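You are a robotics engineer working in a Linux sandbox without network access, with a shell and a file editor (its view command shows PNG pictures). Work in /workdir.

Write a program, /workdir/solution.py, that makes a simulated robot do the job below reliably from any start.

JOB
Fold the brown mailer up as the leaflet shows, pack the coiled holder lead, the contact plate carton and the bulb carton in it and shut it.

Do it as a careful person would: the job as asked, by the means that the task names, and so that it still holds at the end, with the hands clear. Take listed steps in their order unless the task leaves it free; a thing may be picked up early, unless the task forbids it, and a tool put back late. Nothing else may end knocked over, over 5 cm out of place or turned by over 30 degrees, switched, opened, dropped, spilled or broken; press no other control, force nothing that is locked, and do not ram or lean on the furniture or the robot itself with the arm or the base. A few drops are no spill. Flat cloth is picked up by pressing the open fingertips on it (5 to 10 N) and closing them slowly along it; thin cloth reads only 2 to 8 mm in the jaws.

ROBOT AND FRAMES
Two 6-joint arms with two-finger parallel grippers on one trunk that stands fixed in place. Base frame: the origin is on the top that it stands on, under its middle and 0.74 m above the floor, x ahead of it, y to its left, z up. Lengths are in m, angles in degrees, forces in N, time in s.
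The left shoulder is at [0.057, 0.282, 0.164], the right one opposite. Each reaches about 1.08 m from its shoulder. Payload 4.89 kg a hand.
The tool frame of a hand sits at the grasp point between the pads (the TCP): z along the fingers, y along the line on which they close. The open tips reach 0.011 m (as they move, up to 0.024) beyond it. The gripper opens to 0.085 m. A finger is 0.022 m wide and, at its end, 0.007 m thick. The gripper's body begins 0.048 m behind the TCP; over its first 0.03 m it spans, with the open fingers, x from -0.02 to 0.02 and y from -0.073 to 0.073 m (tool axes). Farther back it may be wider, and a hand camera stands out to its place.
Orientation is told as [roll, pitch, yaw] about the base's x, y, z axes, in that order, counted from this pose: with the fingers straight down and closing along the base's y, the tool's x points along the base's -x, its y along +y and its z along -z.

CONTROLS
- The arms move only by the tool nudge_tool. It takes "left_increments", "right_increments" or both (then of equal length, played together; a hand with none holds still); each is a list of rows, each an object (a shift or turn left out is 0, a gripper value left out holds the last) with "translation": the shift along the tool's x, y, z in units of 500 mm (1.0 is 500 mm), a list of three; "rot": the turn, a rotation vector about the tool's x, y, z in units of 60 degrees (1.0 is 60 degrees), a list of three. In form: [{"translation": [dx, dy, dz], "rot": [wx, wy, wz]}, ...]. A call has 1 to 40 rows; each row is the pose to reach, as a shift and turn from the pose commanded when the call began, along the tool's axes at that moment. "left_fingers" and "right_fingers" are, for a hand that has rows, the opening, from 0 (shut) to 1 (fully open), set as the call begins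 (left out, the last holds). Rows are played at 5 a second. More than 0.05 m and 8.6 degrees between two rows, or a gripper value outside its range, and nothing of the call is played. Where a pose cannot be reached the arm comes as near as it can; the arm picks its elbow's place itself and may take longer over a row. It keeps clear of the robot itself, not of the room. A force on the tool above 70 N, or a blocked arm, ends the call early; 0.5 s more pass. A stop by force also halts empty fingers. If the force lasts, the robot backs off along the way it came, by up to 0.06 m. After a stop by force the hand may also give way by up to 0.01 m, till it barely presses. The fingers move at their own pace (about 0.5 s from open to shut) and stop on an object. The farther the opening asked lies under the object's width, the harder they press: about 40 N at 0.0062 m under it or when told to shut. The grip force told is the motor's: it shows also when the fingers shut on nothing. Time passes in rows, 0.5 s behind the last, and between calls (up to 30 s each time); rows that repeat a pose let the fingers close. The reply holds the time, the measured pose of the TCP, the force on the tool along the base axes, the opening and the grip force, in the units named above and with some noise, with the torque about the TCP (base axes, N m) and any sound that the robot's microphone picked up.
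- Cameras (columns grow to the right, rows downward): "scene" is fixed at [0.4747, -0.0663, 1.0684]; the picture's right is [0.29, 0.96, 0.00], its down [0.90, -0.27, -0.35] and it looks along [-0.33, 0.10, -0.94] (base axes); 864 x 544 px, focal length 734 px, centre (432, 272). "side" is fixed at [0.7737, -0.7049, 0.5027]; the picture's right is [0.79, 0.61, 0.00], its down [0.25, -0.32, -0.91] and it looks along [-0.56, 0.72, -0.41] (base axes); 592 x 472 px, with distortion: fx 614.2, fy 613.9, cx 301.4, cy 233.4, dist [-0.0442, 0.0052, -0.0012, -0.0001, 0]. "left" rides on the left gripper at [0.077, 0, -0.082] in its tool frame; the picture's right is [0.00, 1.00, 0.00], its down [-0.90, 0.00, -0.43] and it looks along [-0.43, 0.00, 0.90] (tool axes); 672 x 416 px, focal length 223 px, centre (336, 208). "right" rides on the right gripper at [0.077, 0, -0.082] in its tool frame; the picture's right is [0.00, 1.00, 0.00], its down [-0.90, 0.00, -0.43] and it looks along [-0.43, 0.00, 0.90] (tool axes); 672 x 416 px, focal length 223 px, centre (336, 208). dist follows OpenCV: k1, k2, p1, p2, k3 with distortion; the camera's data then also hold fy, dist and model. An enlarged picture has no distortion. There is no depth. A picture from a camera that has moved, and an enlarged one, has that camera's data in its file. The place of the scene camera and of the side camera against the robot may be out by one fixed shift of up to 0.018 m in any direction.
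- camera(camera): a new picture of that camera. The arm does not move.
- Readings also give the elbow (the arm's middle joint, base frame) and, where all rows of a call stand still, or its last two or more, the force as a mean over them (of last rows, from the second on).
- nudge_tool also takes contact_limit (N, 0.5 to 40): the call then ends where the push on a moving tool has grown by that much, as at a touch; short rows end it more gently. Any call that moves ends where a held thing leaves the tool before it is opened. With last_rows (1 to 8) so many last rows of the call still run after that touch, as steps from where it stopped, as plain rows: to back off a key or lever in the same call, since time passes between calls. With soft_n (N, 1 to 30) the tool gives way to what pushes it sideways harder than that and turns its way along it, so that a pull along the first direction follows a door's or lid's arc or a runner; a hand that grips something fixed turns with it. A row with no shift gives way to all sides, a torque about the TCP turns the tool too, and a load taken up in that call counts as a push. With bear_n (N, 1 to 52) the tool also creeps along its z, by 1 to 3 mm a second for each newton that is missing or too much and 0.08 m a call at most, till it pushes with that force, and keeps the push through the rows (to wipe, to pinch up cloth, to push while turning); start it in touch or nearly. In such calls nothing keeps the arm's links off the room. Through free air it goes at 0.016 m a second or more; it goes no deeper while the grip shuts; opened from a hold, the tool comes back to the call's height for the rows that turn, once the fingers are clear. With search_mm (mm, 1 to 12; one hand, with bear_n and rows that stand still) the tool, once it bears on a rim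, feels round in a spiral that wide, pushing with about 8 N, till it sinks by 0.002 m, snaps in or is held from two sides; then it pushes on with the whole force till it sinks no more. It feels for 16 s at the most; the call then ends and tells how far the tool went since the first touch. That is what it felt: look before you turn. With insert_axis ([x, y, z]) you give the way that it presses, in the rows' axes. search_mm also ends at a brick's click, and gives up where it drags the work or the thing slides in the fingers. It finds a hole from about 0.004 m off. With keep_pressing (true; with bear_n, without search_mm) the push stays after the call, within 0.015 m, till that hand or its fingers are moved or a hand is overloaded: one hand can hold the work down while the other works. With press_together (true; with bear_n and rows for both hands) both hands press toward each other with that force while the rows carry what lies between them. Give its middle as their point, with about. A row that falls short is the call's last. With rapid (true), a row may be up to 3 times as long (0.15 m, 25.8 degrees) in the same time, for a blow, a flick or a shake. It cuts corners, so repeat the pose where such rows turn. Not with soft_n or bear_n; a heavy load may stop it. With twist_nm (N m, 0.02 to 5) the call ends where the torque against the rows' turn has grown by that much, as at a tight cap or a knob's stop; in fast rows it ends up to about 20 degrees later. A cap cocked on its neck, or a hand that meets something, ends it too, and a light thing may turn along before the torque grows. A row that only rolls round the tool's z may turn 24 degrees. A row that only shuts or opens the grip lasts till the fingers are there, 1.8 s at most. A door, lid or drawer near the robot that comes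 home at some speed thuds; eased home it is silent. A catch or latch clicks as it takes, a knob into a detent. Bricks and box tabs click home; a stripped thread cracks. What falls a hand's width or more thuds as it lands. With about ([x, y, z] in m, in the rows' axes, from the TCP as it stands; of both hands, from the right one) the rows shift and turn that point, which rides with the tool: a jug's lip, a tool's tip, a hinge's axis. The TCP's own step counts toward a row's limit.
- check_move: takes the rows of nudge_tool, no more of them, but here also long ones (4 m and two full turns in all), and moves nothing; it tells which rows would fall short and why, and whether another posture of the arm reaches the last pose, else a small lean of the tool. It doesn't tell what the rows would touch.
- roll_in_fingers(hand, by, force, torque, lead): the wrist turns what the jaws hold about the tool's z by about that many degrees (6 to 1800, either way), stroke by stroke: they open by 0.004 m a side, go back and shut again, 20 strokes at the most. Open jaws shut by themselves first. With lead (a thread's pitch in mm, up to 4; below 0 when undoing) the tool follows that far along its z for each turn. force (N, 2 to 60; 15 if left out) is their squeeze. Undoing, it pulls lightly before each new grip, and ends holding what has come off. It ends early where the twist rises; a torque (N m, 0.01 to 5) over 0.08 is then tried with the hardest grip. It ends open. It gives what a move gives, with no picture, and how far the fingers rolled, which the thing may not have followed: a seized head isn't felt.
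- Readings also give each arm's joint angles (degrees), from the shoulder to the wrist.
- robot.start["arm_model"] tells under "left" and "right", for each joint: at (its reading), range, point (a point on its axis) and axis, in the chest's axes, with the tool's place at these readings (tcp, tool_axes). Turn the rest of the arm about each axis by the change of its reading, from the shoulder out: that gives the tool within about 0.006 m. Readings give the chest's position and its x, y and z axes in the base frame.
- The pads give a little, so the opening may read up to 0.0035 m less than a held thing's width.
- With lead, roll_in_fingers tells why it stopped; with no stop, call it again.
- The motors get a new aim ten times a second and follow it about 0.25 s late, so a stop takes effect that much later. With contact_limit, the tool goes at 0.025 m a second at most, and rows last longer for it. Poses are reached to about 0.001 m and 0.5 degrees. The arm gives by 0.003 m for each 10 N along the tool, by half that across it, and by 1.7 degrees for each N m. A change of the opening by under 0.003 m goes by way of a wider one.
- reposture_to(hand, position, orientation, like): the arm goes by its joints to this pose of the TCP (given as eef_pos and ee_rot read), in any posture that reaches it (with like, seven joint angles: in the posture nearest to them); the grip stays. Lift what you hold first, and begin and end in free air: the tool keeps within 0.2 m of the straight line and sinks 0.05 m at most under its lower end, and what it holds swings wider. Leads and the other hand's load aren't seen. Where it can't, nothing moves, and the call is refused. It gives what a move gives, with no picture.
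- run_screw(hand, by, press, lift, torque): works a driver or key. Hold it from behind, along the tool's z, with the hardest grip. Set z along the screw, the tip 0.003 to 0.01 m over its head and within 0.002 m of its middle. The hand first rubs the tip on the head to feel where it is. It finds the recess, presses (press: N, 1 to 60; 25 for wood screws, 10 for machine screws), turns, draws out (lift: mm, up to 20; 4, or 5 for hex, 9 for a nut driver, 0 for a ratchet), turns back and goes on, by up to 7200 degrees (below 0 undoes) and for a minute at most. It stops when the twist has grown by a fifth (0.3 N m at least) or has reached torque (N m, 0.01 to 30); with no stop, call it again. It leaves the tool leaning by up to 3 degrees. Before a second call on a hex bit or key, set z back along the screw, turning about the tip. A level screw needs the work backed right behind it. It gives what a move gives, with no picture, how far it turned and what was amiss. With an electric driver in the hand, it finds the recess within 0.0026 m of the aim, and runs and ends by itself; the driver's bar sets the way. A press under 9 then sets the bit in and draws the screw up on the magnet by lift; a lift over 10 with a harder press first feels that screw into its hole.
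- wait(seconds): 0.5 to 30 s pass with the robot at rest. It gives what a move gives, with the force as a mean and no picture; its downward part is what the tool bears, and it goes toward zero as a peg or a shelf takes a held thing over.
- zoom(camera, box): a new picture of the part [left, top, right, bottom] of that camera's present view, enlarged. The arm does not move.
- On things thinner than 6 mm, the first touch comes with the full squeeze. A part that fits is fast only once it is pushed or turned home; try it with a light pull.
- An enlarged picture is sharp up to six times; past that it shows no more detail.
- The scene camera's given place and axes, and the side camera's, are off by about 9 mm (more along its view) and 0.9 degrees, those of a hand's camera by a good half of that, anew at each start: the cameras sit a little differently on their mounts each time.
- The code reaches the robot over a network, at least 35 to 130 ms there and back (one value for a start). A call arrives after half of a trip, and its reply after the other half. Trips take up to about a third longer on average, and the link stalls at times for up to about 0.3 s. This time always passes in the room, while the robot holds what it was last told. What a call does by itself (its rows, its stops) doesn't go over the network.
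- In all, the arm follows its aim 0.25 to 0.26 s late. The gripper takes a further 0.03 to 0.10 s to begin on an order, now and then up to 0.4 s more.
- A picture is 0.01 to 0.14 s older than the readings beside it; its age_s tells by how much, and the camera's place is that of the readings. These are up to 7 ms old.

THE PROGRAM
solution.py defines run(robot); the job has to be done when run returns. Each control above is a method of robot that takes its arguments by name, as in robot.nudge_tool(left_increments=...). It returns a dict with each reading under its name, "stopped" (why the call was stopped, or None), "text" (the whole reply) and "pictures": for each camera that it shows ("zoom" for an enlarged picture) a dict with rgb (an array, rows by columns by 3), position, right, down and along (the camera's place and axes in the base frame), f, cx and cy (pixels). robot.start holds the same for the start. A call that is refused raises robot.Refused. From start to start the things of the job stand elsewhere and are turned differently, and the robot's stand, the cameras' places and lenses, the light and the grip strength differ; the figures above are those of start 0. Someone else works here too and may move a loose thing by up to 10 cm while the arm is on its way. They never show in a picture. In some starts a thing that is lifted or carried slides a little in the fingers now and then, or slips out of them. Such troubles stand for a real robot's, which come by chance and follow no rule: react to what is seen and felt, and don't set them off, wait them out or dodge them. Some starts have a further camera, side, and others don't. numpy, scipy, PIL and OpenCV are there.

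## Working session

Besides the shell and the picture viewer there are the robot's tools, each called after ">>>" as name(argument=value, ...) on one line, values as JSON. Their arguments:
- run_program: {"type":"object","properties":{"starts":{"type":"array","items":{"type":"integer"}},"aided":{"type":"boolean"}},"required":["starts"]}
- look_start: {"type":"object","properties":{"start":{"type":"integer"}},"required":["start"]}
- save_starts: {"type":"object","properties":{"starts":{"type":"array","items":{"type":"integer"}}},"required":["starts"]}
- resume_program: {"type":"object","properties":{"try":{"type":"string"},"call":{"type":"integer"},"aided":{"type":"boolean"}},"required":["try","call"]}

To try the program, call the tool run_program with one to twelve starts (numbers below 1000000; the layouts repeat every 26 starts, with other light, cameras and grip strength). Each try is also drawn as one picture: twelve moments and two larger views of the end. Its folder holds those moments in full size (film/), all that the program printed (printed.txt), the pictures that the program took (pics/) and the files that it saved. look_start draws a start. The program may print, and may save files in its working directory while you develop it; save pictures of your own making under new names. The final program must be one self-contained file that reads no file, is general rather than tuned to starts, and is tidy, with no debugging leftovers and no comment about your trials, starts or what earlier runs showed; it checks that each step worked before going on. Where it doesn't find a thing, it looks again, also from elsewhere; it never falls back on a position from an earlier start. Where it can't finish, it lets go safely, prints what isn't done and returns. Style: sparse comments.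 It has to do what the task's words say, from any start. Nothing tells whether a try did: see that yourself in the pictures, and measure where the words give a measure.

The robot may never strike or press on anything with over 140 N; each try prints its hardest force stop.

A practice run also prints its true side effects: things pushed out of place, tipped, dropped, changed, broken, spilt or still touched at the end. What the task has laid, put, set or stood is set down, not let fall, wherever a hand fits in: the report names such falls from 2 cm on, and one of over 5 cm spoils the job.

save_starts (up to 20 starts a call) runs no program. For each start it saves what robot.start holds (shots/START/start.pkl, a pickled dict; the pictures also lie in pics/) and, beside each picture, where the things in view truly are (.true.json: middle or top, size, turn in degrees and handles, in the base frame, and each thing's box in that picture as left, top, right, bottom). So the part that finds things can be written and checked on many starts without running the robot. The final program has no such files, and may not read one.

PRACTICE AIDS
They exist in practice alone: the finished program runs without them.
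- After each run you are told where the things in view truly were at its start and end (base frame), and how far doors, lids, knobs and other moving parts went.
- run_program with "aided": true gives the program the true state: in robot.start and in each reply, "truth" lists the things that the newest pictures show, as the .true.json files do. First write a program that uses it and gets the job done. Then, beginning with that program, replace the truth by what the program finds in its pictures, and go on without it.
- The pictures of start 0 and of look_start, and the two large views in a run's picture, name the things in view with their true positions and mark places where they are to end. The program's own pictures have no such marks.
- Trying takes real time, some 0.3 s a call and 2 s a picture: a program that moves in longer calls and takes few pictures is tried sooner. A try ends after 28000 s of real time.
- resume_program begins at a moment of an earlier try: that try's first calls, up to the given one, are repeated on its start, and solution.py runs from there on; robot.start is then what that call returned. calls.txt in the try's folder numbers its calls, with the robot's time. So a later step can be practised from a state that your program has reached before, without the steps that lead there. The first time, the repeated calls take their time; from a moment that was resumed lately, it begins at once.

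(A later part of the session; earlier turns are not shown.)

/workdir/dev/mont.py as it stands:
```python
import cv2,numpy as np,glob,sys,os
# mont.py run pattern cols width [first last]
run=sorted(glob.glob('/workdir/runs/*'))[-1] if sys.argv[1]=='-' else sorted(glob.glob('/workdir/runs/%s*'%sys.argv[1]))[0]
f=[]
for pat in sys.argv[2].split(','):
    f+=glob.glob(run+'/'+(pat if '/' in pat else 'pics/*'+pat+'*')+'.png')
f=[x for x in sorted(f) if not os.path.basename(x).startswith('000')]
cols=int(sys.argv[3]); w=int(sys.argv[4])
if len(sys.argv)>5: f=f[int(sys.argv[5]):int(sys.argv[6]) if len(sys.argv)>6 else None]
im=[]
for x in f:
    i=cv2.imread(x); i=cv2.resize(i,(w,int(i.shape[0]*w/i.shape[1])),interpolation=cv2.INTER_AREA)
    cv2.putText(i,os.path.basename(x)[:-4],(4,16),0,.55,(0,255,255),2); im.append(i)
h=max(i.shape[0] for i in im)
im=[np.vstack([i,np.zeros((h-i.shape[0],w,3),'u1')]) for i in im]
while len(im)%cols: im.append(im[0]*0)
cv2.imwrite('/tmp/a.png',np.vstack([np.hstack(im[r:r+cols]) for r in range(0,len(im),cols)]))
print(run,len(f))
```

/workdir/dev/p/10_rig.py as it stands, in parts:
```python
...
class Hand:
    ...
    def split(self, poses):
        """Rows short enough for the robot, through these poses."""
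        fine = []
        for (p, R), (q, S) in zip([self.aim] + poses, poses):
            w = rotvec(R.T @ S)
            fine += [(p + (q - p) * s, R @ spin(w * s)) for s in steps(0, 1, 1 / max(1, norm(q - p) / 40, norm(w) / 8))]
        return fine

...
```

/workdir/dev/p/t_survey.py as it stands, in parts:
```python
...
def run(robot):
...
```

>>> run_program(starts=[3,4,9,13,17,18])

```text
start 3: the program ran to its end; ended at 27 s after 16 calls; force stops 0; side effects: none; picture: runs/043_start3/film.png
truly, at the start (base frame, m): brown mailer middle [0.197, 0.097, 0.002], turned 111.0 degrees; coiled holder lead middle [0.021, -0.194, 0.009], turned -16.0 degrees; brown mailer inside top [0.193, 0.096, 0.003], turned 111.0 degrees; contact plate carton middle [0.019, 0.272, 0.01], turned -164.0 degrees; bulb carton middle [0.187, 0.359, 0.014], turned -138.0 degrees; brown mailer left front ear middle [0.306, 0.029, 0.002], turned to -0.0 degrees (shut 90.0, open 0.0); brown mailer right front ear middle [0.233, 0.22, 0.002], turned to -0.0 degrees (shut 90.0, open 0.0); brown mailer right inner wall middle [0.135, 0.258, 0.002], turned to -0.0 degrees (shut 90.0, open 0.0); brown mailer right wall top middle [0.146, 0.23, 0.002], turned to -0.0 degrees (shut 90.0, open 0.0); brown mailer front wall middle [0.27, 0.125, 0.002], turned to 0.0 degrees (shut 90.0, open 0.0); brown mailer left inner wall middle [0.258, -0.063, 0.002], turned to -0.0 degrees (shut 90.0, open 0.0); brown mailer left wall top middle [0.248, -0.035, 0.002], turned to -0.0 degrees (shut 90.0, open 0.0); brown mailer right outer wall middle [0.157, 0.201, 0.002], turned to -0.0 degrees (shut 90.0, open 0.0); brown mailer left outer wall middle [0.237, -0.006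, 0.002], turned to -0.0 degrees (shut 90.0, open 0.0)
truly, at the end (base frame, m): brown mailer middle [0.197, 0.097, 0.002], turned 111.0 degrees; coiled holder lead middle [0.021, -0.194, 0.009], turned -16.0 degrees; brown mailer inside top [0.193, 0.096, 0.003], turned 111.0 degrees; contact plate carton middle [0.019, 0.272, 0.01], turned -164.0 degrees; bulb carton middle [0.187, 0.359, 0.014], turned -138.0 degrees; brown mailer left wall top middle [0.248, -0.035, 0.002], turned to -0.0 degrees (shut 90.0, open 0.0); brown mailer left outer wall middle [0.237, -0.006, 0.002], turned to -0.0 degrees (shut 90.0, open 0.0); brown mailer left inner wall middle [0.258, -0.063, 0.002], turned to -0.0 degrees (shut 90.0, open 0.0); brown mailer left back ear middle [0.161, -0.026, 0.002], turned to 0.0 degrees (shut 90.0, open 0.0); brown mailer left front ear middle [0.306, 0.029, 0.002], turned to -0.0 degrees (shut 90.0, open 0.0); brown mailer back wall middle [0.123, 0.069, 0.002], turned to -0.0 degrees (shut 90.0, open 0.0); brown mailer left lid wing middle [0.083, -0.045, 0.002], turned to 0.0 degrees (shut 90.0, open 0.0); brown mailer front wall middle [0.27, 0.125, 0.002], turned to 0.0 degrees (shut 90.0, open 0.0); brown mailer lid middle [0.051, 0.041, 0.002], turned to -0.0 degrees (shut 90.0, open 0.0); brown mailer right outer wall middle [0.157, 0.201, 0.002], turned to -0.0 degrees (shut 90.0, open 0.0); brown mailer right back ear middle [0.088, 0.165, 0.002], turned to 0.0 degrees (shut 90.0, open 0.0)
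truly, parts that move: brown mailer left front ear turns from 90 (shut) to 0 (open) degrees: -0 at the start, -0 to -0 on the way, -0 at the end; brown mailer right front ear turns from 90 (shut) to 0 (open) degrees: -0 at the start, -0 to -0 on the way, -0 at the end; brown mailer right inner wall turns from 90 (shut) to 0 (open) degrees: -0 at the start, -0 to -0 on the way, -0 at the end; brown mailer right wall top turns from 90 (shut) to 0 (open) degrees: -0 at the start, -0 to -0 on the way, -0 at the end; brown mailer front wall turns from 90 (shut) to 0 (open) degrees: 0 at the start, 0 to 0 on the way, 0 at the end; brown mailer left inner wall turns from 90 (shut) to 0 (open) degrees: -0 at the start, -0 to -0 on the way, -0 at the end; brown mailer left wall top turns from 90 (shut) to 0 (open) degrees: -0 at the start, -0 to -0 on the way, -0 at the end; brown mailer right outer wall turns from 90 (shut) to 0 (open) degrees: -0 at the start, -0 to -0 on the way, -0 at the end
[ 29.7  14.4 100.6  77.9  71.6  23.4] [ 0.1472 -0.3622  0.5767] [0.1304 0.4082 0.5825]
[ 20.8 -10.  129.3 113.5  56.6  78.9] [-0.0084 -0.4407  0.5806] [0.1304 0.4082 0.5825]
[ 56.5  15.6  93.8  85.2  98.  -16.6] [ 0.1203 -0.3222  0.5748] [0.1304 0.4082 0.5825]
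[ 29.3  14.  100.9  77.9  71.7  22.9] [0.1452 0.3645 0.5785]
[ 56.5  15.4  94.1  85.6  97.7 -16.4] [0.119  0.3235 0.576 ]

start 4: the program ran to its end; ended at 25 s after 16 calls; force stops 0; side effects: none; picture: runs/043_start4/film.png
truly, at the start (base frame, m): brown mailer middle [0.259, -0.023, 0.002], turned 94.0 degrees; coiled holder lead middle [0.03, -0.291, 0.009], turned 111.0 degrees; brown mailer inside top [0.255, -0.023, 0.003], turned 94.0 degrees; contact plate carton middle [0.097, 0.138, 0.01], turned 83.0 degrees; bulb carton middle [0.023, 0.099, 0.014], turned 46.0 degrees; brown mailer left front ear middle [0.344, -0.119, 0.002], turned to -0.0 degrees (shut 90.0, open 0.0); brown mailer left inner wall middle [0.272, -0.194, 0.002], turned to -0.0 degrees (shut 90.0, open 0.0); brown mailer left wall top middle [0.27, -0.164, 0.002], turned to -0.0 degrees (shut 90.0, open 0.0); brown mailer left outer wall middle [0.267, -0.134, 0.002], turned to -0.0 degrees (shut 90.0, open 0.0); brown mailer right front ear middle [0.329, 0.085, 0.002], turned to -0.0 degrees (shut 90.0, open 0.0); brown mailer front wall middle [0.338, -0.017, 0.002], turned to 0.0 degrees (shut 90.0, open 0.0); brown mailer right wall top middle [0.249, 0.119, 0.002], turned to -0.0 degrees (shut 90.0, open 0.0); brown mailer right outer wall middle [0.251, 0.088, 0.002], turned to -0.0 degrees (shut 90.0, open 0.0); brown mailer left back ear middle [0.189, -0.131, 0.002], turned to 0.0 degrees (shut 90.0, open 0.0); brown mailer right inner wall middle [0.247, 0.149, 0.002], turned to -0.0 degrees (shut 90.0, open 0.0)
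truly, at the end (base frame, m): brown mailer middle [0.259, -0.023, 0.002], turned 94.0 degrees; coiled holder lead middle [0.03, -0.291, 0.009], turned 111.0 degrees; brown mailer inside top [0.255, -0.023, 0.003], turned 94.0 degrees; contact plate carton middle [0.097, 0.138, 0.01], turned 83.0 degrees; bulb carton middle [0.023, 0.099, 0.014], turned 46.0 degrees; brown mailer left inner wall middle [0.272, -0.194, 0.002], turned to -0.0 degrees (shut 90.0, open 0.0); brown mailer left wall top middle [0.27, -0.164, 0.002], turned to -0.0 degrees (shut 90.0, open 0.0); brown mailer back wall middle [0.18, -0.029, 0.002], turned to -0.0 degrees (shut 90.0, open 0.0); brown mailer left front ear middle [0.344, -0.119, 0.002], turned to -0.0 degrees (shut 90.0, open 0.0); brown mailer left outer wall middle [0.267, -0.134, 0.002], turned to -0.0 degrees (shut 90.0, open 0.0); brown mailer front wall middle [0.338, -0.017, 0.002], turned to 0.0 degrees (shut 90.0, open 0.0); brown mailer left back ear middle [0.189, -0.131, 0.002], turned to 0.0 degrees (shut 90.0, open 0.0); brown mailer right outer wall middle [0.251, 0.088, 0.002], turned to -0.0 degrees (shut 90.0, open 0.0); brown mailer right back ear middle [0.174, 0.074, 0.002], turned to 0.0 degrees (shut 90.0, open 0.0); brown mailer lid middle [0.103, -0.034, 0.002], turned to -0.0 degrees (shut 90.0, open 0.0); brown mailer right front ear middle [0.329, 0.085, 0.002], turned to -0.0 degrees (shut 90.0, open 0.0)
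truly, parts that move: brown mailer left front ear turns from 90 (shut) to 0 (open) degrees: -0 at the start, -0 to -0 on the way, -0 at the end; brown mailer left inner wall turns from 90 (shut) to 0 (open) degrees: -0 at the start, -0 to -0 on the way, -0 at the end; brown mailer left wall top turns from 90 (shut) to 0 (open) degrees: -0 at the start, -0 to -0 on the way, -0 at the end; brown mailer left outer wall turns from 90 (shut) to 0 (open) degrees: -0 at the start, -0 to -0 on the way, -0 at the end; brown mailer right front ear turns from 90 (shut) to 0 (open) degrees: -0 at the start, -0 to -0 on the way, -0 at the end; brown mailer front wall turns from 90 (shut) to 0 (open) degrees: 0 at the start, 0 to 0 on the way, 0 at the end; brown mailer right wall top turns from 90 (shut) to 0 (open) degrees: -0 at the start, -0 to -0 on the way, -0 at the end; brown mailer right outer wall turns from 90 (shut) to 0 (open) degrees: -0 at the start, -0 to -0 on the way, -0 at the end
[ 29.2  13.8 101.1  78.1  71.2  23. ] [ 0.1445 -0.3659  0.5782] [0.1303 0.4133 0.5847]
[ 20.9  -9.7 129.  113.3  56.8  79.2] [-0.0112 -0.4375  0.583 ] [0.1303 0.4133 0.5847]
[ 56.6  15.6  93.9  85.3  98.  -16.8] [ 0.1176 -0.3207  0.5729] [0.1303 0.4133 0.5847]
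[ 29.5  13.8 101.   78.   71.3  23. ] [0.1454 0.3642 0.5799]
[ 56.4  15.5  94.   85.2  97.9 -16.9] [0.1184 0.3207 0.5721]

start 9: the program ran to its end; ended at 26 s after 16 calls; force stops 0; side effects: none; picture: runs/043_start9/film.png
truly, at the start (base frame, m): brown mailer middle [0.158, -0.027, 0.002], turned 79.0 degrees; coiled holder lead middle [0.014, -0.274, 0.009], turned -178.0 degrees; brown mailer inside top [0.154, -0.027, 0.003], turned 79.0 degrees; contact plate carton middle [0.22, 0.241, 0.01], turned -70.0 degrees; bulb carton middle [0.122, 0.244, 0.014], turned -101.0 degrees; brown mailer front wall middle [0.235, -0.043, 0.002], turned to 0.0 degrees (shut 90.0, open 0.0); brown mailer left front ear middle [0.215, -0.143, 0.002], turned to -0.0 degrees (shut 90.0, open 0.0); brown mailer right front ear middle [0.254, 0.058, 0.002], turned to -0.0 degrees (shut 90.0, open 0.0)
truly, at the end (base frame, m): brown mailer middle [0.158, -0.027, 0.002], turned 79.0 degrees; coiled holder lead middle [0.014, -0.274, 0.009], turned -178.0 degrees; brown mailer inside top [0.154, -0.027, 0.003], turned 79.0 degrees; contact plate carton middle [0.22, 0.241, 0.01], turned -70.0 degrees; bulb carton middle [0.122, 0.244, 0.014], turned -101.0 degrees; brown mailer front wall middle [0.235, -0.043, 0.002], turned to 0.0 degrees (shut 90.0, open 0.0); brown mailer right front ear middle [0.254, 0.058, 0.002], turned to -0.0 degrees (shut 90.0, open 0.0); brown mailer left front ear middle [0.215, -0.143, 0.002], turned to -0.0 degrees (shut 90.0, open 0.0); brown mailer right outer wall middle [0.18, 0.082, 0.002], turned to -0.0 degrees (shut 90.0, open 0.0); brown mailer left outer wall middle [0.137, -0.136, 0.002],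 turned to -0.0 degrees (shut 90.0, open 0.0); brown mailer right wall top middle [0.185, 0.112, 0.002], turned to -0.0 degrees (shut 90.0, open 0.0); brown mailer back wall middle [0.081, -0.012, 0.002], turned to -0.0 degrees (shut 90.0, open 0.0); brown mailer left wall top middle [0.131, -0.167, 0.002], turned to -0.0 degrees (shut 90.0, open 0.0); brown mailer right inner wall middle [0.191, 0.141, 0.002], turned to -0.0 degrees (shut 90.0, open 0.0); brown mailer right back ear middle [0.102, 0.088, 0.002], turned to 0.0 degrees (shut 90.0, open 0.0); brown mailer left inner wall middle [0.125, -0.196, 0.002], turned to -0.0 degrees (shut 90.0, open 0.0)
truly, parts that move: brown mailer front wall turns from 90 (shut) to 0 (open) degrees: 0 at the start, 0 to 0 on the way, 0 at the end; brown mailer left front ear turns from 90 (shut) to 0 (open) degrees: -0 at the start, -0 to -0 on the way, -0 at the end; brown mailer right front ear turns from 90 (shut) to 0 (open) degrees: -0 at the start, -0 to -0 on the way, -0 at the end; brown mailer right inner wall turns from 90 (shut) to 0 (open) degrees: -0 at the start, -0 to -0 on the way, -0 at the end; brown mailer right wall top turns from 90 (shut) to 0 (open) degrees: -0 at the start, -0 to -0 on the way, -0 at the end; brown mailer right outer wall turns from 90 (shut) to 0 (open) degrees: -0 at the start, -0 to -0 on the way, -0 at the end; brown mailer right back ear turns from 90 (shut) to 0 (open) degrees: 0 at the start, 0 to 0 on the way, 0 at the end; brown mailer right lid wing turns from 90 (shut) to 0 (open) degrees: 0 at the start, 0 to 0 on the way, 0 at the end
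[ 29.5  14.4 100.5  78.1  71.8  23.1] [ 0.151  -0.3608  0.577 ] [0.1274 0.4105 0.5847]
[ 20.6 -10.7 129.4 112.8  56.9  79.2] [-0.0156 -0.4404  0.5805] [0.1274 0.4105 0.5847]
[ 56.7  15.8  93.7  85.1  98.  -16.5] [ 0.1186 -0.3213  0.5752] [0.1274 0.4105 0.5847]
[ 29.3  14.3 100.7  78.4  71.8  23. ] [0.1477 0.3607 0.5775]
[ 56.4  15.3  94.2  85.1  97.7 -17. ] [0.1172 0.3218 0.5751]

start 13: the program ran to its end; ended at 24 s after 16 calls; force stops 0; side effects: none; picture: runs/043_start13/film.png
truly, at the start (base frame, m): brown mailer middle [0.157, -0.02, 0.002], turned 109.0 degrees; coiled holder lead middle [0.136, -0.281, 0.009], turned 105.0 degrees; brown mailer inside top [0.153, -0.022, 0.003], turned 109.0 degrees; contact plate carton middle [0.032, 0.294, 0.01], turned 9.0 degrees; bulb carton middle [0.254, 0.176, 0.014], turned -143.0 degrees; brown mailer left front ear middle [0.264, -0.091, 0.002], turned to -0.0 degrees (shut 90.0, open 0.0); brown mailer left inner wall middle [0.214, -0.182, 0.002], turned to -0.0 degrees (shut 90.0, open 0.0); brown mailer left wall top middle [0.204, -0.154, 0.002], turned to -0.0 degrees (shut 90.0, open 0.0)
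truly, at the end (base frame, m): brown mailer middle [0.157, -0.02, 0.002], turned 109.0 degrees; coiled holder lead middle [0.136, -0.281, 0.009], turned 105.0 degrees; brown mailer inside top [0.153, -0.022, 0.003], turned 109.0 degrees; contact plate carton middle [0.032, 0.294, 0.01], turned 9.0 degrees; bulb carton middle [0.254, 0.176, 0.014], turned -143.0 degrees; brown mailer front wall middle [0.231, 0.006, 0.002], turned to 0.0 degrees (shut 90.0, open 0.0); brown mailer left front ear middle [0.264, -0.091, 0.002], turned to -0.0 degrees (shut 90.0, open 0.0); brown mailer left inner wall middle [0.214, -0.182, 0.002], turned to -0.0 degrees (shut 90.0, open 0.0); brown mailer left outer wall middle [0.194, -0.125, 0.002], turned to -0.0 degrees (shut 90.0, open 0.0); brown mailer left wall top middle [0.204, -0.154, 0.002], turned to -0.0 degrees (shut 90.0, open 0.0); brown mailer right front ear middle [0.197, 0.102, 0.002], turned to -0.0 degrees (shut 90.0, open 0.0); brown mailer back wall middle [0.082, -0.046, 0.002], turned to -0.0 degrees (shut 90.0, open 0.0); brown mailer left back ear middle [0.118, -0.142, 0.002], turned to 0.0 degrees (shut 90.0, open 0.0); brown mailer right outer wall middle [0.12, 0.085, 0.002], turned to -0.0 degrees (shut 90.0, open 0.0); brown mailer right wall top middle [0.11, 0.114, 0.002], turned to -0.0 degrees (shut 90.0, open 0.0); brown mailer right back ear middle [0.05, 0.051, 0.002], turned to 0.0 degrees (shut 90.0, open 0.0)
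truly, parts that move: brown mailer left front ear turns from 90 (shut) to 0 (open) degrees: -0 at the start, -0 to -0 on the way, -0 at the end; brown mailer left inner wall turns from 90 (shut) to 0 (open) degrees: -0 at the start, -0 to -0 on the way, -0 at the end; brown mailer left wall top turns from 90 (shut) to 0 (open) degrees: -0 at the start, -0 to -0 on the way, -0 at the end; brown mailer right front ear turns from 90 (shut) to 0 (open) degrees: -0 at the start, -0 to -0 on the way, -0 at the end; brown mailer right inner wall turns from 90 (shut) to 0 (open) degrees: -0 at the start, -0 to -0 on the way, -0 at the end; brown mailer right wall top turns from 90 (shut) to 0 (open) degrees: -0 at the start, -0 to -0 on the way, -0 at the end; brown mailer front wall turns from 90 (shut) to 0 (open) degrees: 0 at the start, 0 to 0 on the way, 0 at the end; brown mailer right outer wall turns from 90 (shut) to 0 (open) degrees: -0 at the start, -0 to -0 on the way, -0 at the end
[ 29.4  13.8 101.   78.1  71.4  23.6] [ 0.1428 -0.3631  0.5792] [0.1303 0.4115 0.5828]
[ 20.7  -9.9 129.4 113.6  56.6  79. ] [-0.0114 -0.437   0.5817] [0.1303 0.4115 0.5828]
[ 56.5  15.7  93.9  85.1  97.9 -17.1] [ 0.1189 -0.3189  0.5714] [0.1303 0.4115 0.5828]
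[ 29.6  14.  100.9  78.   71.5  23.5] [0.1453 0.3601 0.5777]
[ 56.3  15.2  94.4  85.6  98.  -17. ] [0.1168 0.3231 0.5722]

start 17: the program ran to its end; ended at 28 s after 16 calls; force stops 0; side effects: none; picture: runs/043_start17/film.png
truly, at the start (base frame, m): brown mailer middle [0.236, 0.009, 0.002], turned 81.0 degrees; coiled holder lead middle [0.071, -0.294, 0.009], turned -32.0 degrees; brown mailer inside top [0.233, 0.009, 0.003], turned 81.0 degrees; contact plate carton middle [-0.006, 0.239, 0.01], turned -70.0 degrees; bulb carton middle [0.228, 0.289, 0.014], turned 49.0 degrees; brown mailer front wall middle [0.314, -0.004, 0.002], turned to 0.0 degrees (shut 90.0, open 0.0); brown mailer left front ear middle [0.297, -0.104, 0.002], turned to -0.0 degrees (shut 90.0, open 0.0); brown mailer right front ear middle [0.329, 0.098, 0.002], turned to -0.0 degrees (shut 90.0, open 0.0); brown mailer left outer wall middle [0.219, -0.101, 0.002], turned to -0.0 degrees (shut 90.0, open 0.0)
truly, at the end (base frame, m): brown mailer middle [0.236, 0.009, 0.002], turned 81.0 degrees; coiled holder lead middle [0.071, -0.294, 0.009], turned -32.0 degrees; brown mailer inside top [0.233, 0.009, 0.003], turned 81.0 degrees; contact plate carton middle [-0.006, 0.239, 0.01], turned -70.0 degrees; bulb carton middle [0.228, 0.289, 0.014], turned 49.0 degrees; brown mailer left outer wall middle [0.219, -0.101, 0.002], turned to -0.0 degrees (shut 90.0, open 0.0); brown mailer front wall middle [0.314, -0.004, 0.002], turned to 0.0 degrees (shut 90.0, open 0.0); brown mailer left front ear middle [0.297, -0.104, 0.002], turned to -0.0 degrees (shut 90.0, open 0.0); brown mailer back wall middle [0.158, 0.021, 0.002], turned to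 -0.0 degrees (shut 90.0, open 0.0); brown mailer left wall top middle [0.214, -0.131, 0.002], turned to -0.0 degrees (shut 90.0, open 0.0); brown mailer left back ear middle [0.144, -0.08, 0.002], turned to 0.0 degrees (shut 90.0, open 0.0); brown mailer left inner wall middle [0.21, -0.161, 0.002], turned to -0.0 degrees (shut 90.0, open 0.0); brown mailer right outer wall middle [0.254, 0.118, 0.002], turned to -0.0 degrees (shut 90.0, open 0.0); brown mailer right front ear middle [0.329, 0.098, 0.002], turned to -0.0 degrees (shut 90.0, open 0.0); brown mailer right back ear middle [0.176, 0.122, 0.002], turned to 0.0 degrees (shut 90.0, open 0.0); brown mailer lid middle [0.082, 0.033, 0.002], turned to -0.0 degrees (shut 90.0, open 0.0)
truly, parts that move: brown mailer front wall turns from 90 (shut) to 0 (open) degrees: 0 at the start, 0 to 0 on the way, 0 at the end; brown mailer left front ear turns from 90 (shut) to 0 (open) degrees: -0 at the start, -0 to -0 on the way, -0 at the end; brown mailer right front ear turns from 90 (shut) to 0 (open) degrees: -0 at the start, -0 to -0 on the way, -0 at the end; brown mailer left outer wall turns from 90 (shut) to 0 (open) degrees: -0 at the start, -0 to -0 on the way, -0 at the end; brown mailer right inner wall turns from 90 (shut) to 0 (open) degrees: -0 at the start, -0 to -0 on the way, -0 at the end; brown mailer right wall top turns from 90 (shut) to 0 (open) degrees: -0 at the start, -0 to -0 on the way, -0 at the end; brown mailer right outer wall turns from 90 (shut) to 0 (open) degrees: -0 at the start, -0 to -0 on the way, -0 at the end; brown mailer right back ear turns from 90 (shut) to 0 (open) degrees: 0 at the start, 0 to 0 on the way, 0 at the end
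[ 29.4  13.4 101.5  78.1  71.6  23.1] [ 0.1443 -0.3655  0.5756] [0.1316 0.4089 0.5844]
[ 20.9  -9.6 128.8 113.   56.7  79.2] [-0.0084 -0.4393  0.5796] [0.1326 0.4097 0.5851]
[ 56.5  15.9  93.8  85.4  98.  -17.1] [ 0.1173 -0.3204  0.5736] [0.1308 0.4089 0.5837]
[ 29.3  14.2 100.8  78.   71.6  23.1] [0.1465 0.3631 0.5752]
[ 56.6  15.2  94.2  85.4  97.7 -16.7] [0.1182 0.3216 0.5756]

start 18: the program ran to its end; ended at 26 s after 16 calls; force stops 0; side effects: none; picture: runs/043_start18/film.png
truly, at the start (base frame, m): brown mailer middle [0.15, 0.033, 0.002], turned 121.0 degrees; coiled holder lead middle [0.054, -0.284, 0.009], turned -71.0 degrees; brown mailer inside top [0.147, 0.031, 0.003], turned 121.0 degrees; contact plate carton middle [0.028, 0.292, 0.01], turned -122.0 degrees; bulb carton middle [0.224, 0.384, 0.014], turned -107.0 degrees; brown mailer left front ear middle [0.269, -0.016, 0.002], turned to -0.0 degrees (shut 90.0, open 0.0); brown mailer front wall middle [0.218, 0.073, 0.002], turned to 0.0 degrees (shut 90.0, open 0.0); brown mailer left outer wall middle [0.206, -0.063, 0.002], turned to -0.0 degrees (shut 90.0, open 0.0); brown mailer left wall top middle [0.222, -0.089, 0.002], turned to -0.0 degrees (shut 90.0, open 0.0); brown mailer left inner wall middle [0.237, -0.115, 0.002], turned to -0.0 degrees (shut 90.0, open 0.0); brown mailer right front ear middle [0.165, 0.16, 0.002], turned to -0.0 degrees (shut 90.0, open 0.0); brown mailer left back ear middle [0.135, -0.095, 0.002], turned to 0.0 degrees (shut 90.0, open 0.0); brown mailer right outer wall middle [0.094, 0.128, 0.002], turned to -0.0 degrees (shut 90.0, open 0.0)
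truly, at the end (base frame, m): brown mailer middle [0.15, 0.033, 0.002], turned 121.0 degrees; coiled holder lead middle [0.054, -0.284, 0.009], turned -71.0 degrees; brown mailer inside top [0.147, 0.031, 0.003], turned 121.0 degrees; contact plate carton middle [0.028, 0.292, 0.01], turned -122.0 degrees; bulb carton middle [0.224, 0.384, 0.014], turned -107.0 degrees; brown mailer left front ear middle [0.269, -0.016, 0.002], turned to -0.0 degrees (shut 90.0, open 0.0); brown mailer left outer wall middle [0.206, -0.063, 0.002], turned to -0.0 degrees (shut 90.0, open 0.0); brown mailer left wall top middle [0.222, -0.089, 0.002], turned to -0.0 degrees (shut 90.0, open 0.0); brown mailer left inner wall middle [0.237, -0.115, 0.002], turned to -0.0 degrees (shut 90.0, open 0.0); brown mailer front wall middle [0.218, 0.073, 0.002], turned to 0.0 degrees (shut 90.0, open 0.0); brown mailer left back ear middle [0.135, -0.095, 0.002], turned to 0.0 degrees (shut 90.0, open 0.0); brown mailer back wall middle [0.082, -0.007, 0.002], turned to -0.0 degrees (shut 90.0, open 0.0); brown mailer left lid wing middle [0.061, -0.126, 0.002], turned to 0.0 degrees (shut 90.0, open 0.0); brown mailer right front ear middle [0.165, 0.16, 0.002], turned to -0.0 degrees (shut 90.0, open 0.0); brown mailer right outer wall middle [0.094, 0.128, 0.002], turned to -0.0 degrees (shut 90.0, open 0.0); brown mailer lid middle [0.015, -0.047, 0.002], turned to -0.0 degrees (shut 90.0, open 0.0)
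truly, parts that move: brown mailer left front ear turns from 90 (shut) to 0 (open) degrees: -0 at the start, -0 to -0 on the way, -0 at the end; brown mailer front wall turns from 90 (shut) to 0 (open) degrees: 0 at the start, 0 to 0 on the way, 0 at the end; brown mailer left outer wall turns from 90 (shut) to 0 (open) degrees: -0 at the start, -0 to -0 on the way, -0 at the end; brown mailer left wall top turns from 90 (shut) to 0 (open) degrees: -0 at the start, -0 to -0 on the way, -0 at the end; brown mailer left inner wall turns from 90 (shut) to 0 (open) degrees: -0 at the start, -0 to -0 on the way, -0 at the end; brown mailer right front ear turns from 90 (shut) to 0 (open) degrees: -0 at the start, -0 to -0 on the way, -0 at the end; brown mailer left back ear turns from 90 (shut) to 0 (open) degrees: 0 at the start, 0 to 0 on the way, 0 at the end; brown mailer right outer wall turns from 90 (shut) to 0 (open) degrees: -0 at the start, -0 to -0 on the way, -0 at the end
[ 29.5  14.5 100.5  77.9  71.8  23.3] [ 0.1465 -0.3623  0.5759] [0.1354 0.4139 0.5829]
[ 20.8  -9.8 129.3 113.6  56.8  79.2] [-0.0084 -0.4389  0.5809] [0.1354 0.4139 0.5829]
[ 56.4  15.7  93.7  85.   97.7 -16.8] [ 0.1181 -0.3208  0.5713] [0.1354 0.4139 0.5829]
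[ 29.7  13.4 101.1  78.   71.7  23.6] [0.141  0.3648 0.5759]
[ 56.3  15.7  93.7  85.2  97.5 -16.9] [0.1177 0.3185 0.5727]
```

```bash
cd /workdir; ls runs/043_start3 runs/043_start3/pics; python3 dev/mont.py 043_start3 'left,right,scene' 3 600; cp /tmp/a.png /tmp/b.png;  python3 dev/mont.py 043_start18 'left,right,scene' 3 600
```

```text
runs/043_start3:
calls.txt
film
film.png
pics
printed.txt
shots.pkl
solution.py

runs/043_start3/pics:
000_left.json
000_left.png
000_right.json
000_right.png
000_scene.json
000_scene.png
000_side.json
000_side.png
002_left.json
002_left.png
005_right.json
005_right.png
006_scene.json
006_scene.png
008_right.json
008_right.png
010_right.json
010_right.png
013_right.json
013_right.png
017_left.json
017_left.png
019_left.json
019_left.png
/workdir/runs/043_start3 8
/workdir/runs/043_start18 8
```

View /tmp/b.png

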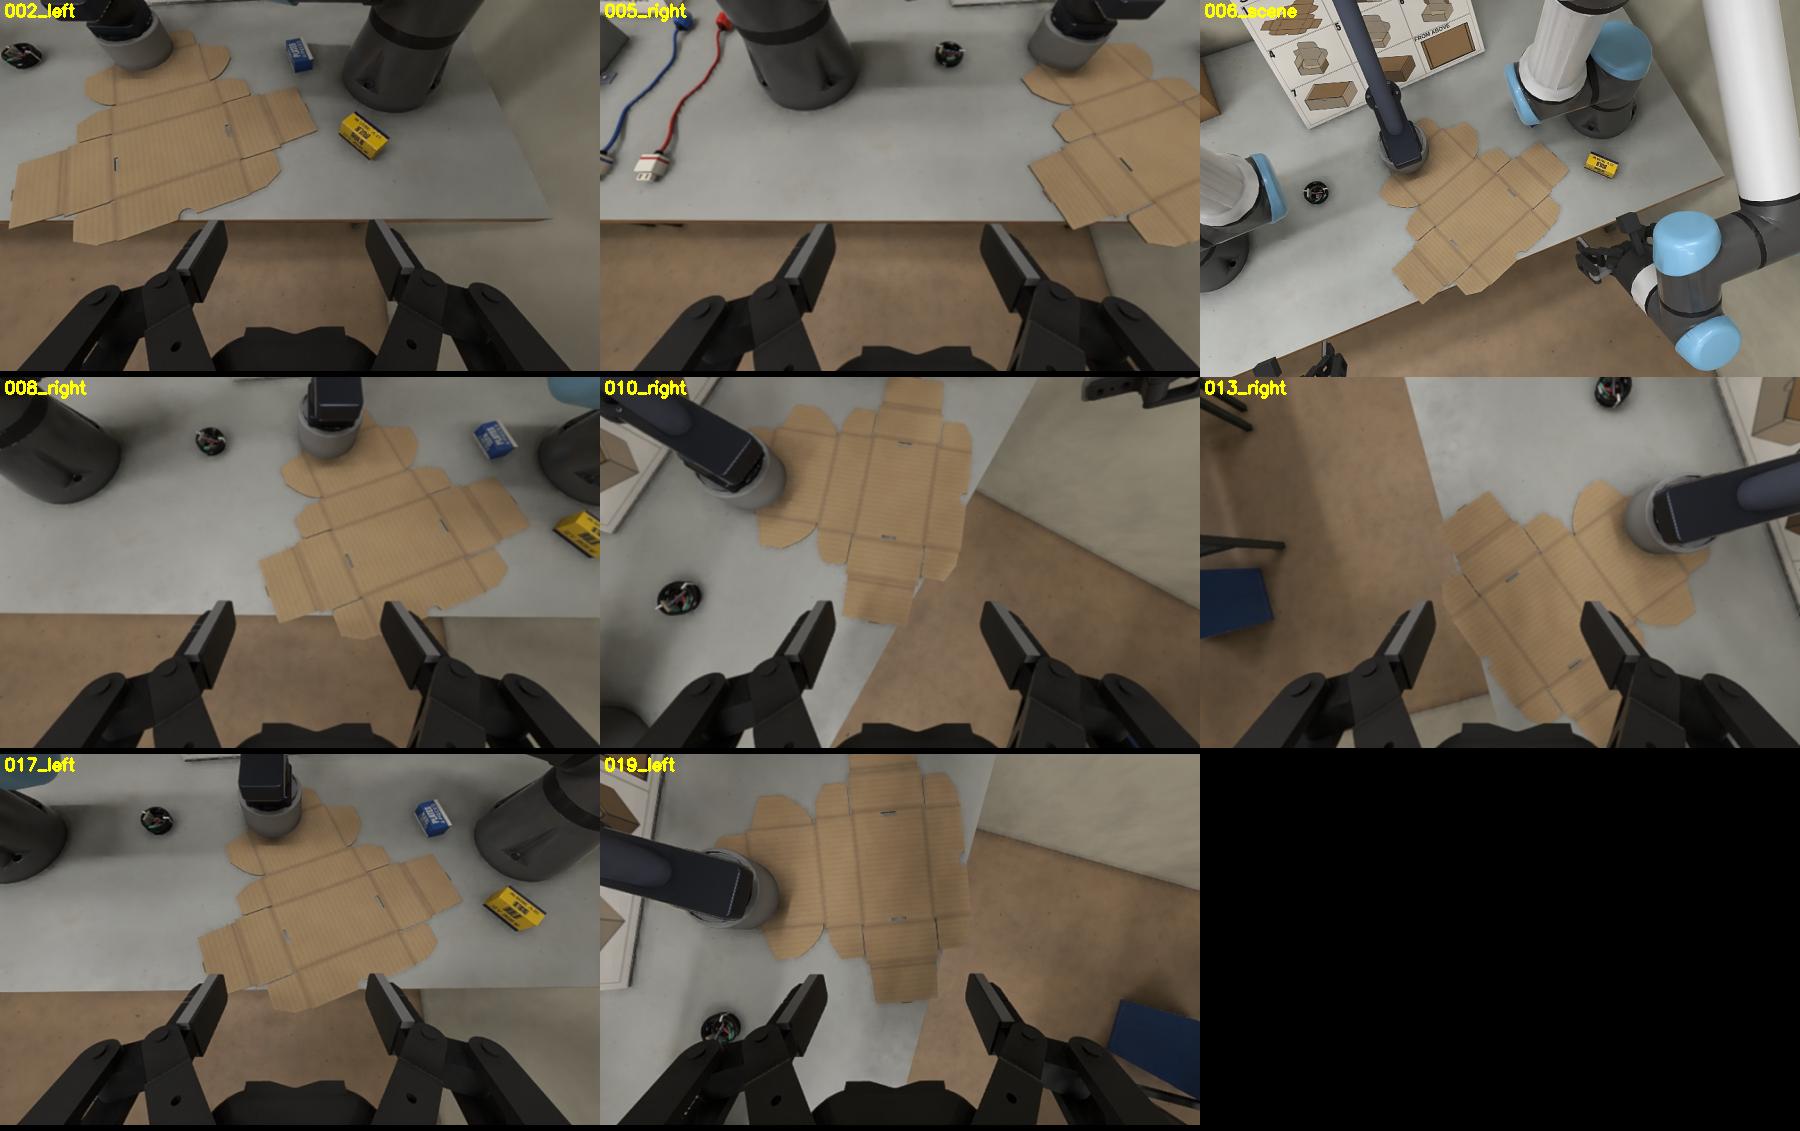

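View /tmp/a.png

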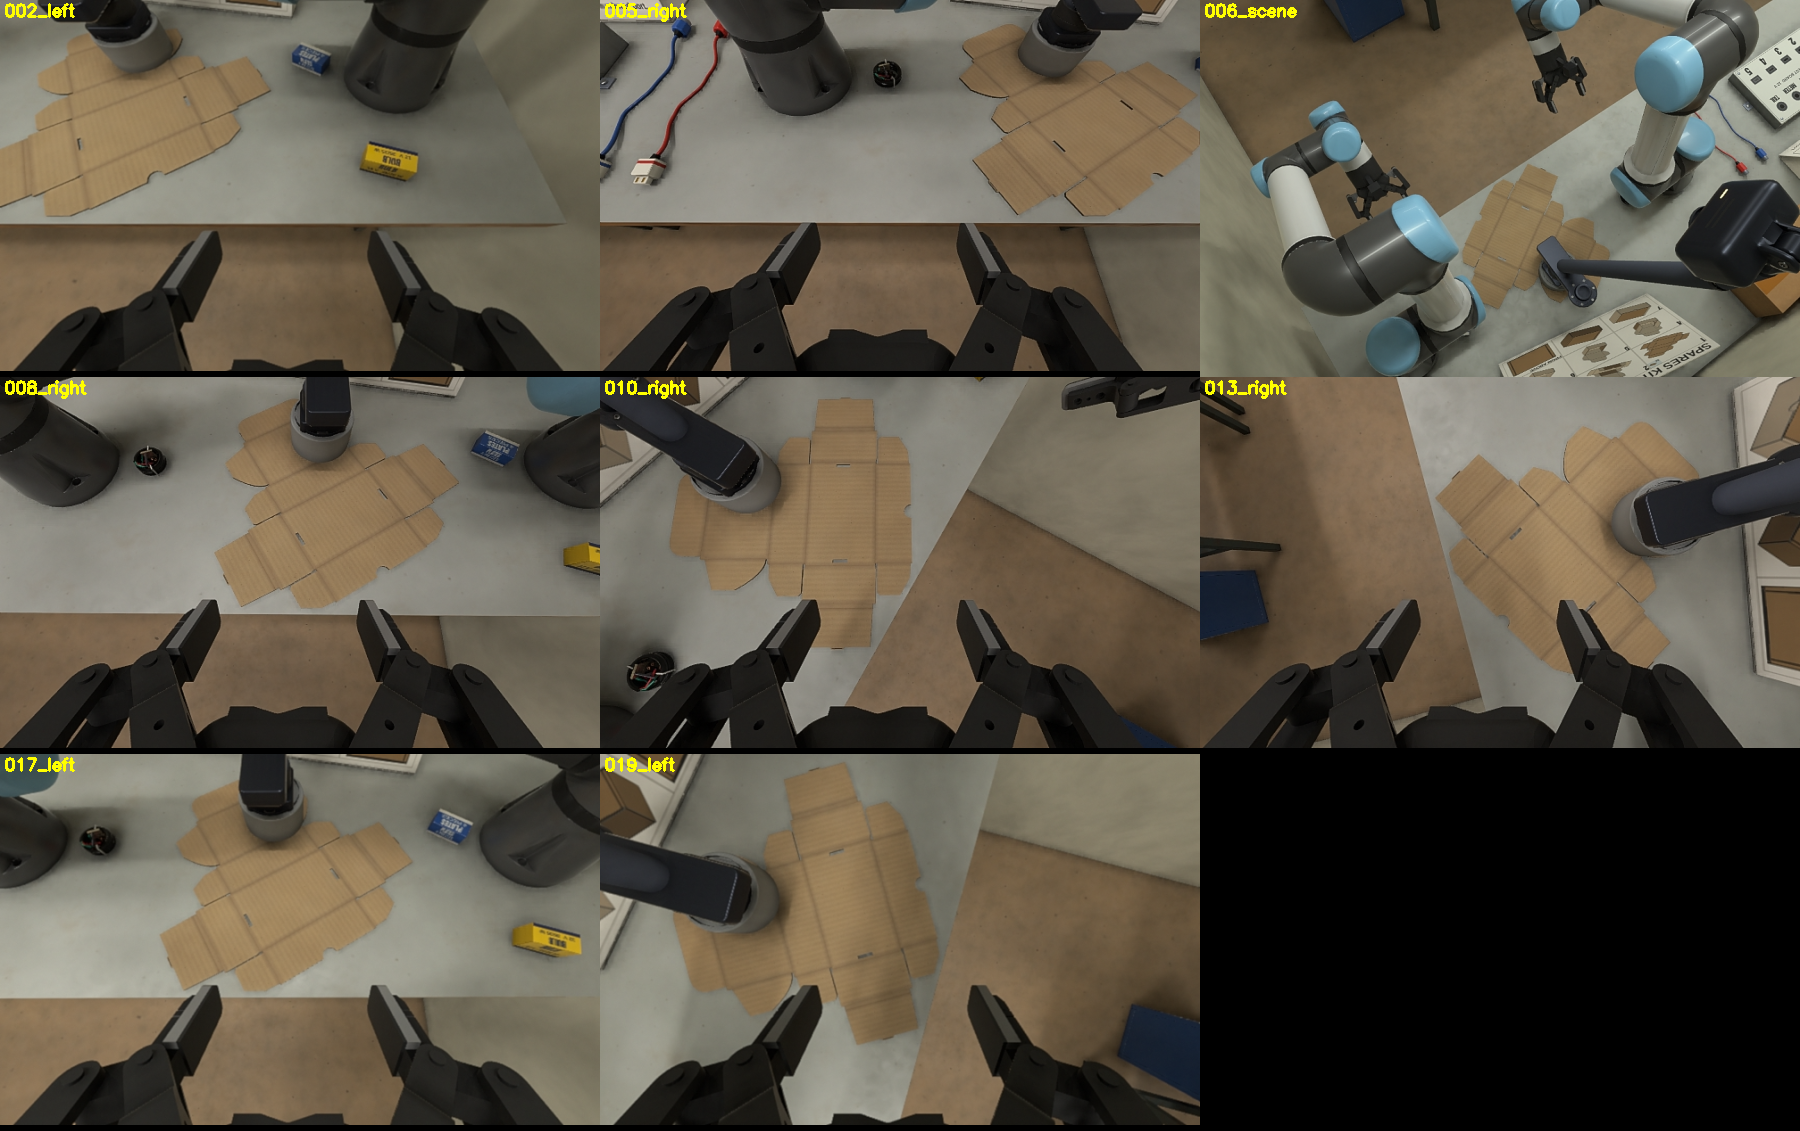

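```bash
cd /workdir
cat > /tmp/c.py <<'E'
import pickle,glob,numpy as np,cv2
rows=[]
for d in sorted(glob.glob('/workdir/runs/043*')):
    S=pickle.load(open(d+'/shots.pkl','rb'))
    out=[];ims=[]
    for name,p,last in S:
        if name=='scene': continue
        rgb=p['rgb'].astype(float)+1
        H,W,_=rgb.shape
        v,u=np.mgrid[:H,:W]
        ray=np.stack([(u-p['cx'])/p['f'],(v-p['cy'])/p['f'],np.ones_like(u)],-1)@np.array([p['right'],p['down'],p['along']])
        c=np.array(p['position'])*1000
        g=c+ray*(-c[2]/ray[...,2:])
        m=(g[...,0]>0)&(g[...,0]<280)&(abs(g[...,1])<450)&(rgb.mean(2)>80)
        w=np.log(rgb[...,0]/rgb[...,2]); gg=np.log(rgb[...,1]/np.sqrt(rgb[...,0]*rgb[...,2]))
        t=m&(w<np.percentile(w[m],10)+.15)
        out.append('%s %.2f %.2f %3d c%.2f'%(name[0],np.median(w[t]),np.median(gg[t]),np.median(rgb[t]),np.median(w[m&~t])))
        if len(ims)<3 and len(out) in(1,3,4): ims.append(np.clip((w-np.median(w[t]))*300+60,0,255).astype('u1'))
    print(d[-8:],' | '.join(out)); rows.append(np.hstack(ims))
print({k:v for k,v in p.items() if k!='rgb'}); print(last.keys())
cv2.imwrite('/tmp/a.png',cv2.resize(np.vstack(rows[1:5]),None,fx=.8,fy=.8,interpolation=cv2.INTER_AREA))
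E
python3 /tmp/c.py
```

```text
_start13 l 0.04 0.02 142 c0.44 | r 0.03 0.03 148 c0.46 | r 0.04 0.03 136 c0.45 | r 0.04 0.03 132 c0.46 | r 0.04 0.03 133 c0.46 | l 0.03 0.02 140 c0.45 | l 0.05 0.02 131 c0.46
_start17 l 0.10 0.01 131 c0.51 | r 0.08 0.03 138 c0.51 | r 0.08 0.03 137 c0.50 | r 0.08 0.03 135 c0.51 | r 0.08 0.03 135 c0.52 | l 0.09 0.01 139 c0.51 | l 0.10 0.01 130 c0.53
_start18 l 0.10 0.05 133 c0.51 | r 0.08 0.03 133 c0.52 | r 0.08 0.03 135 c0.51 | r 0.09 0.03 131 c0.51 | r 0.08 0.03 143 c0.51 | l 0.09 0.05 145 c0.52 | l 0.11 0.05 122 c0.53
3_start3 l 0.06 0.02 125 c0.47 | r 0.05 0.02 144 c0.48 | r 0.05 0.02 142 c0.48 | r 0.05 0.02 140 c0.48 | r 0.05 0.02 153 c0.49 | l 0.05 0.02 130 c0.48 | l 0.05 0.02 130 c0.49
3_start4 l 0.05 0.04 125 c0.46 | r 0.01 0.03 132 c0.44 | r 0.01 0.03 120 c0.43 | r 0.01 0.03 127 c0.44 | r 0.01 0.03 118 c0.45 | l 0.05 0.04 122 c0.47 | l 0.05 0.04 109 c0.48
3_start9 l 0.16 0.02 119 c0.57 | r 0.11 0.03 172 c0.53 | r 0.12 0.03 166 c0.53 | r 0.12 0.03 146 c0.54 | r 0.12 0.03 151 c0.54 | l 0.16 0.02 124 c0.58 | l 0.17 0.02 112 c0.60
{'position': array([0.2294, 0.0028, 0.2911]), 'right': array([ 0.9656,  0.2598, -0.0026]), 'down': array([ 0.2598, -0.9656,  0.0025]), 'along': array([-0.0019, -0.003 , -1.    ]), 'f': 222.6, 'cx': 336.0, 'cy': 208.0, 'age_s': 0.05}
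dict_keys(['stopped', 'time_s', 'left_eef_pos', 'left_ee_rot', 'left_force', 'left_moment', 'left_opening', 'left_grip_force', 'left_joint angles', 'left_elbow', 'right_eef_pos', 'right_ee_rot', 'right_force', 'right_moment', 'right_opening', 'right_grip_force', 'right_joint angles', 'right_elbow', "left joints allow a turn about the tool's z of", 'chest position', 'chest axes'])
```

View /tmp/a.png

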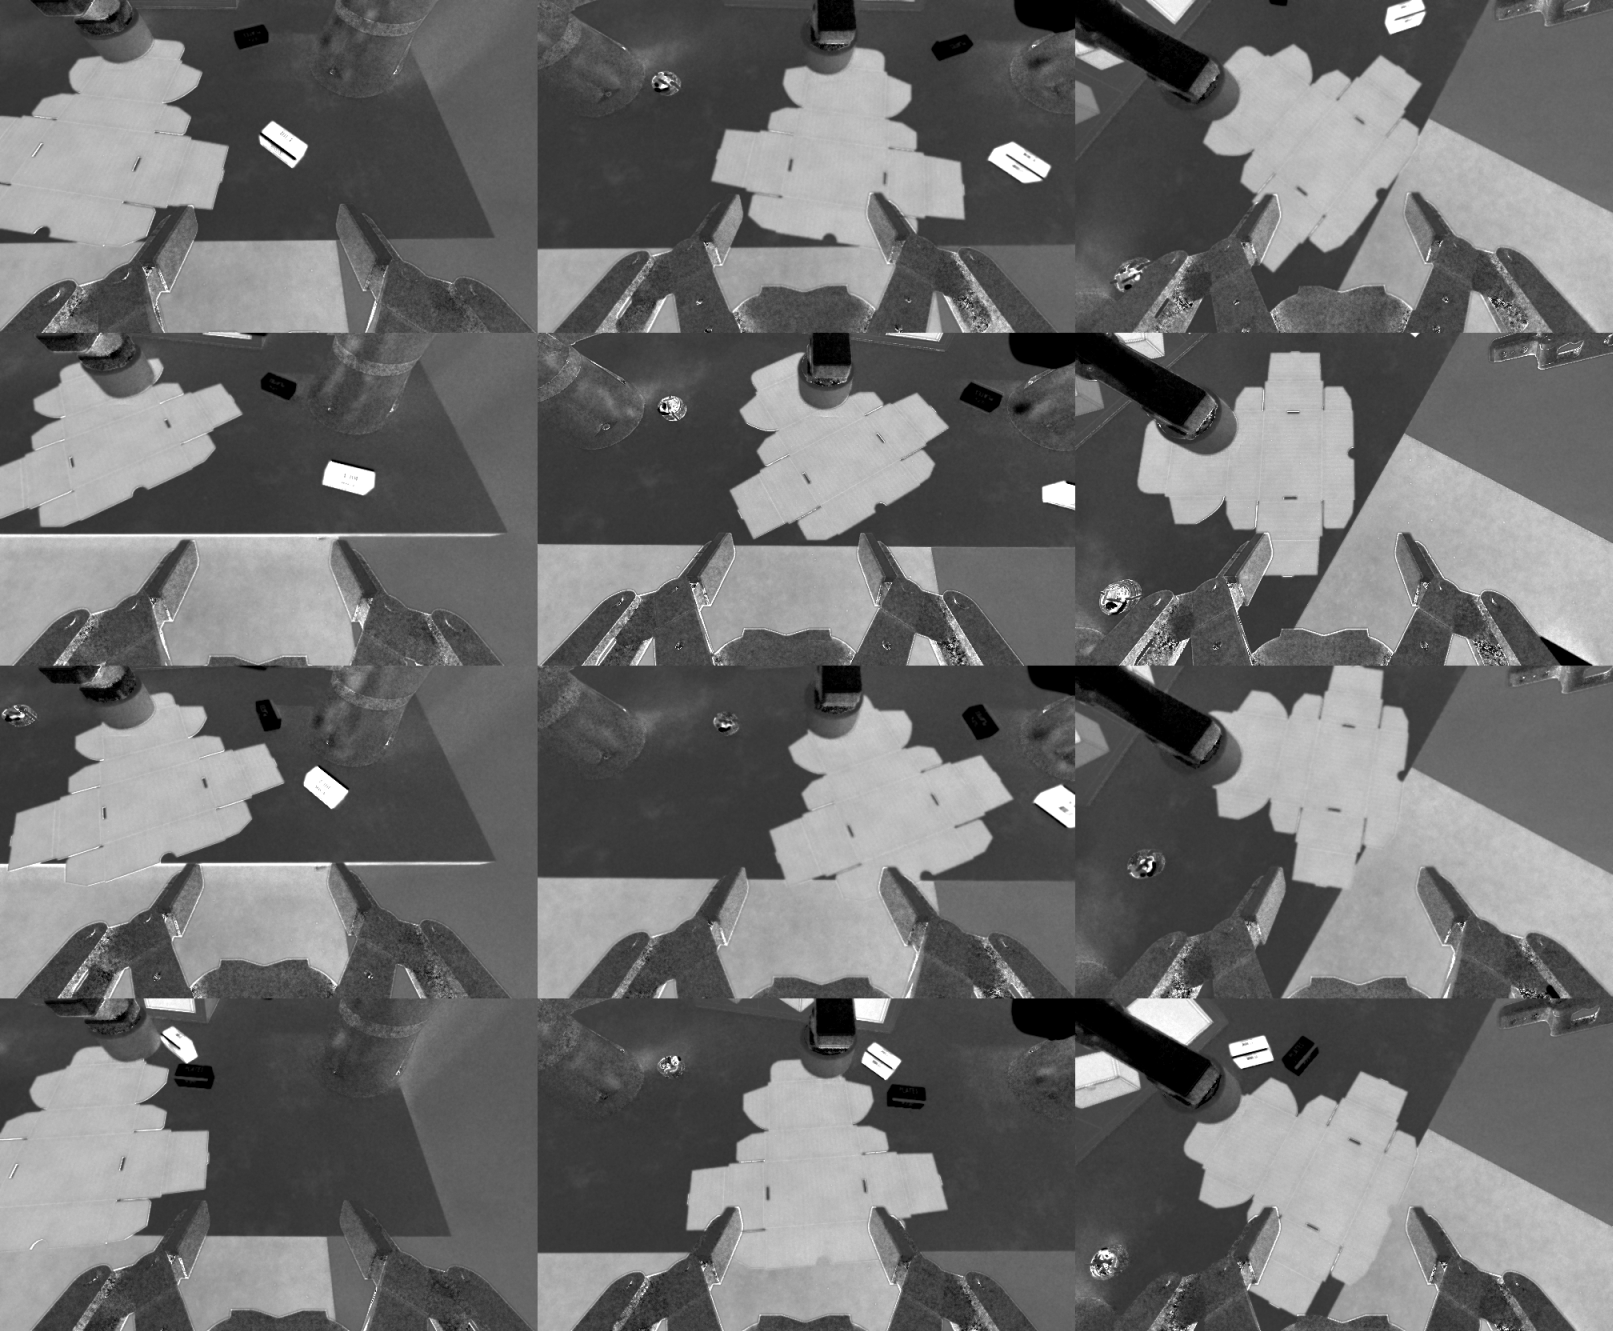

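```bash
cd /workdir; cat > /tmp/c.py <<'E'
import pickle,glob,numpy as np,cv2,json
T={'3':[(21,-194),(19,272),(187,359)],'4':[(30,-291),(97,138),(23,99)],'9':[(14,-274),(220,241),(122,244)],'13':[(136,-281),(32,294),(254,176)],'17':[(71,-294),(-6,239),(228,289)],'18':[(54,-284),(28,292),(224,384)]}
rows=[]
for d in sorted(glob.glob('/workdir/runs/043*')):
    S=pickle.load(open(d+'/shots.pkl','rb')); ims=[]
    for k,views in enumerate(((1,3,4),(0,3,6),(0,3,6))):
        for i in views:
            p=S[i][1]; q=(np.array([*T[d.split('start')[1]][k],12])-p['position']*1000)@np.array([p['right'],p['down'],p['along']]).T
            u=q[:2]/q[2]*p['f']+[p['cx'],p['cy']]
            ims.append(cv2.resize(cv2.getRectSubPix(np.ascontiguousarray(p['rgb'][...,::-1]),(80,80),tuple(u)),(180,180),interpolation=cv2.INTER_CUBIC))
    rows.append(np.hstack(ims))
cv2.imwrite('/tmp/a.png',np.vstack(rows))
E
python3 /tmp/c.py
```

```text
(no output)
```

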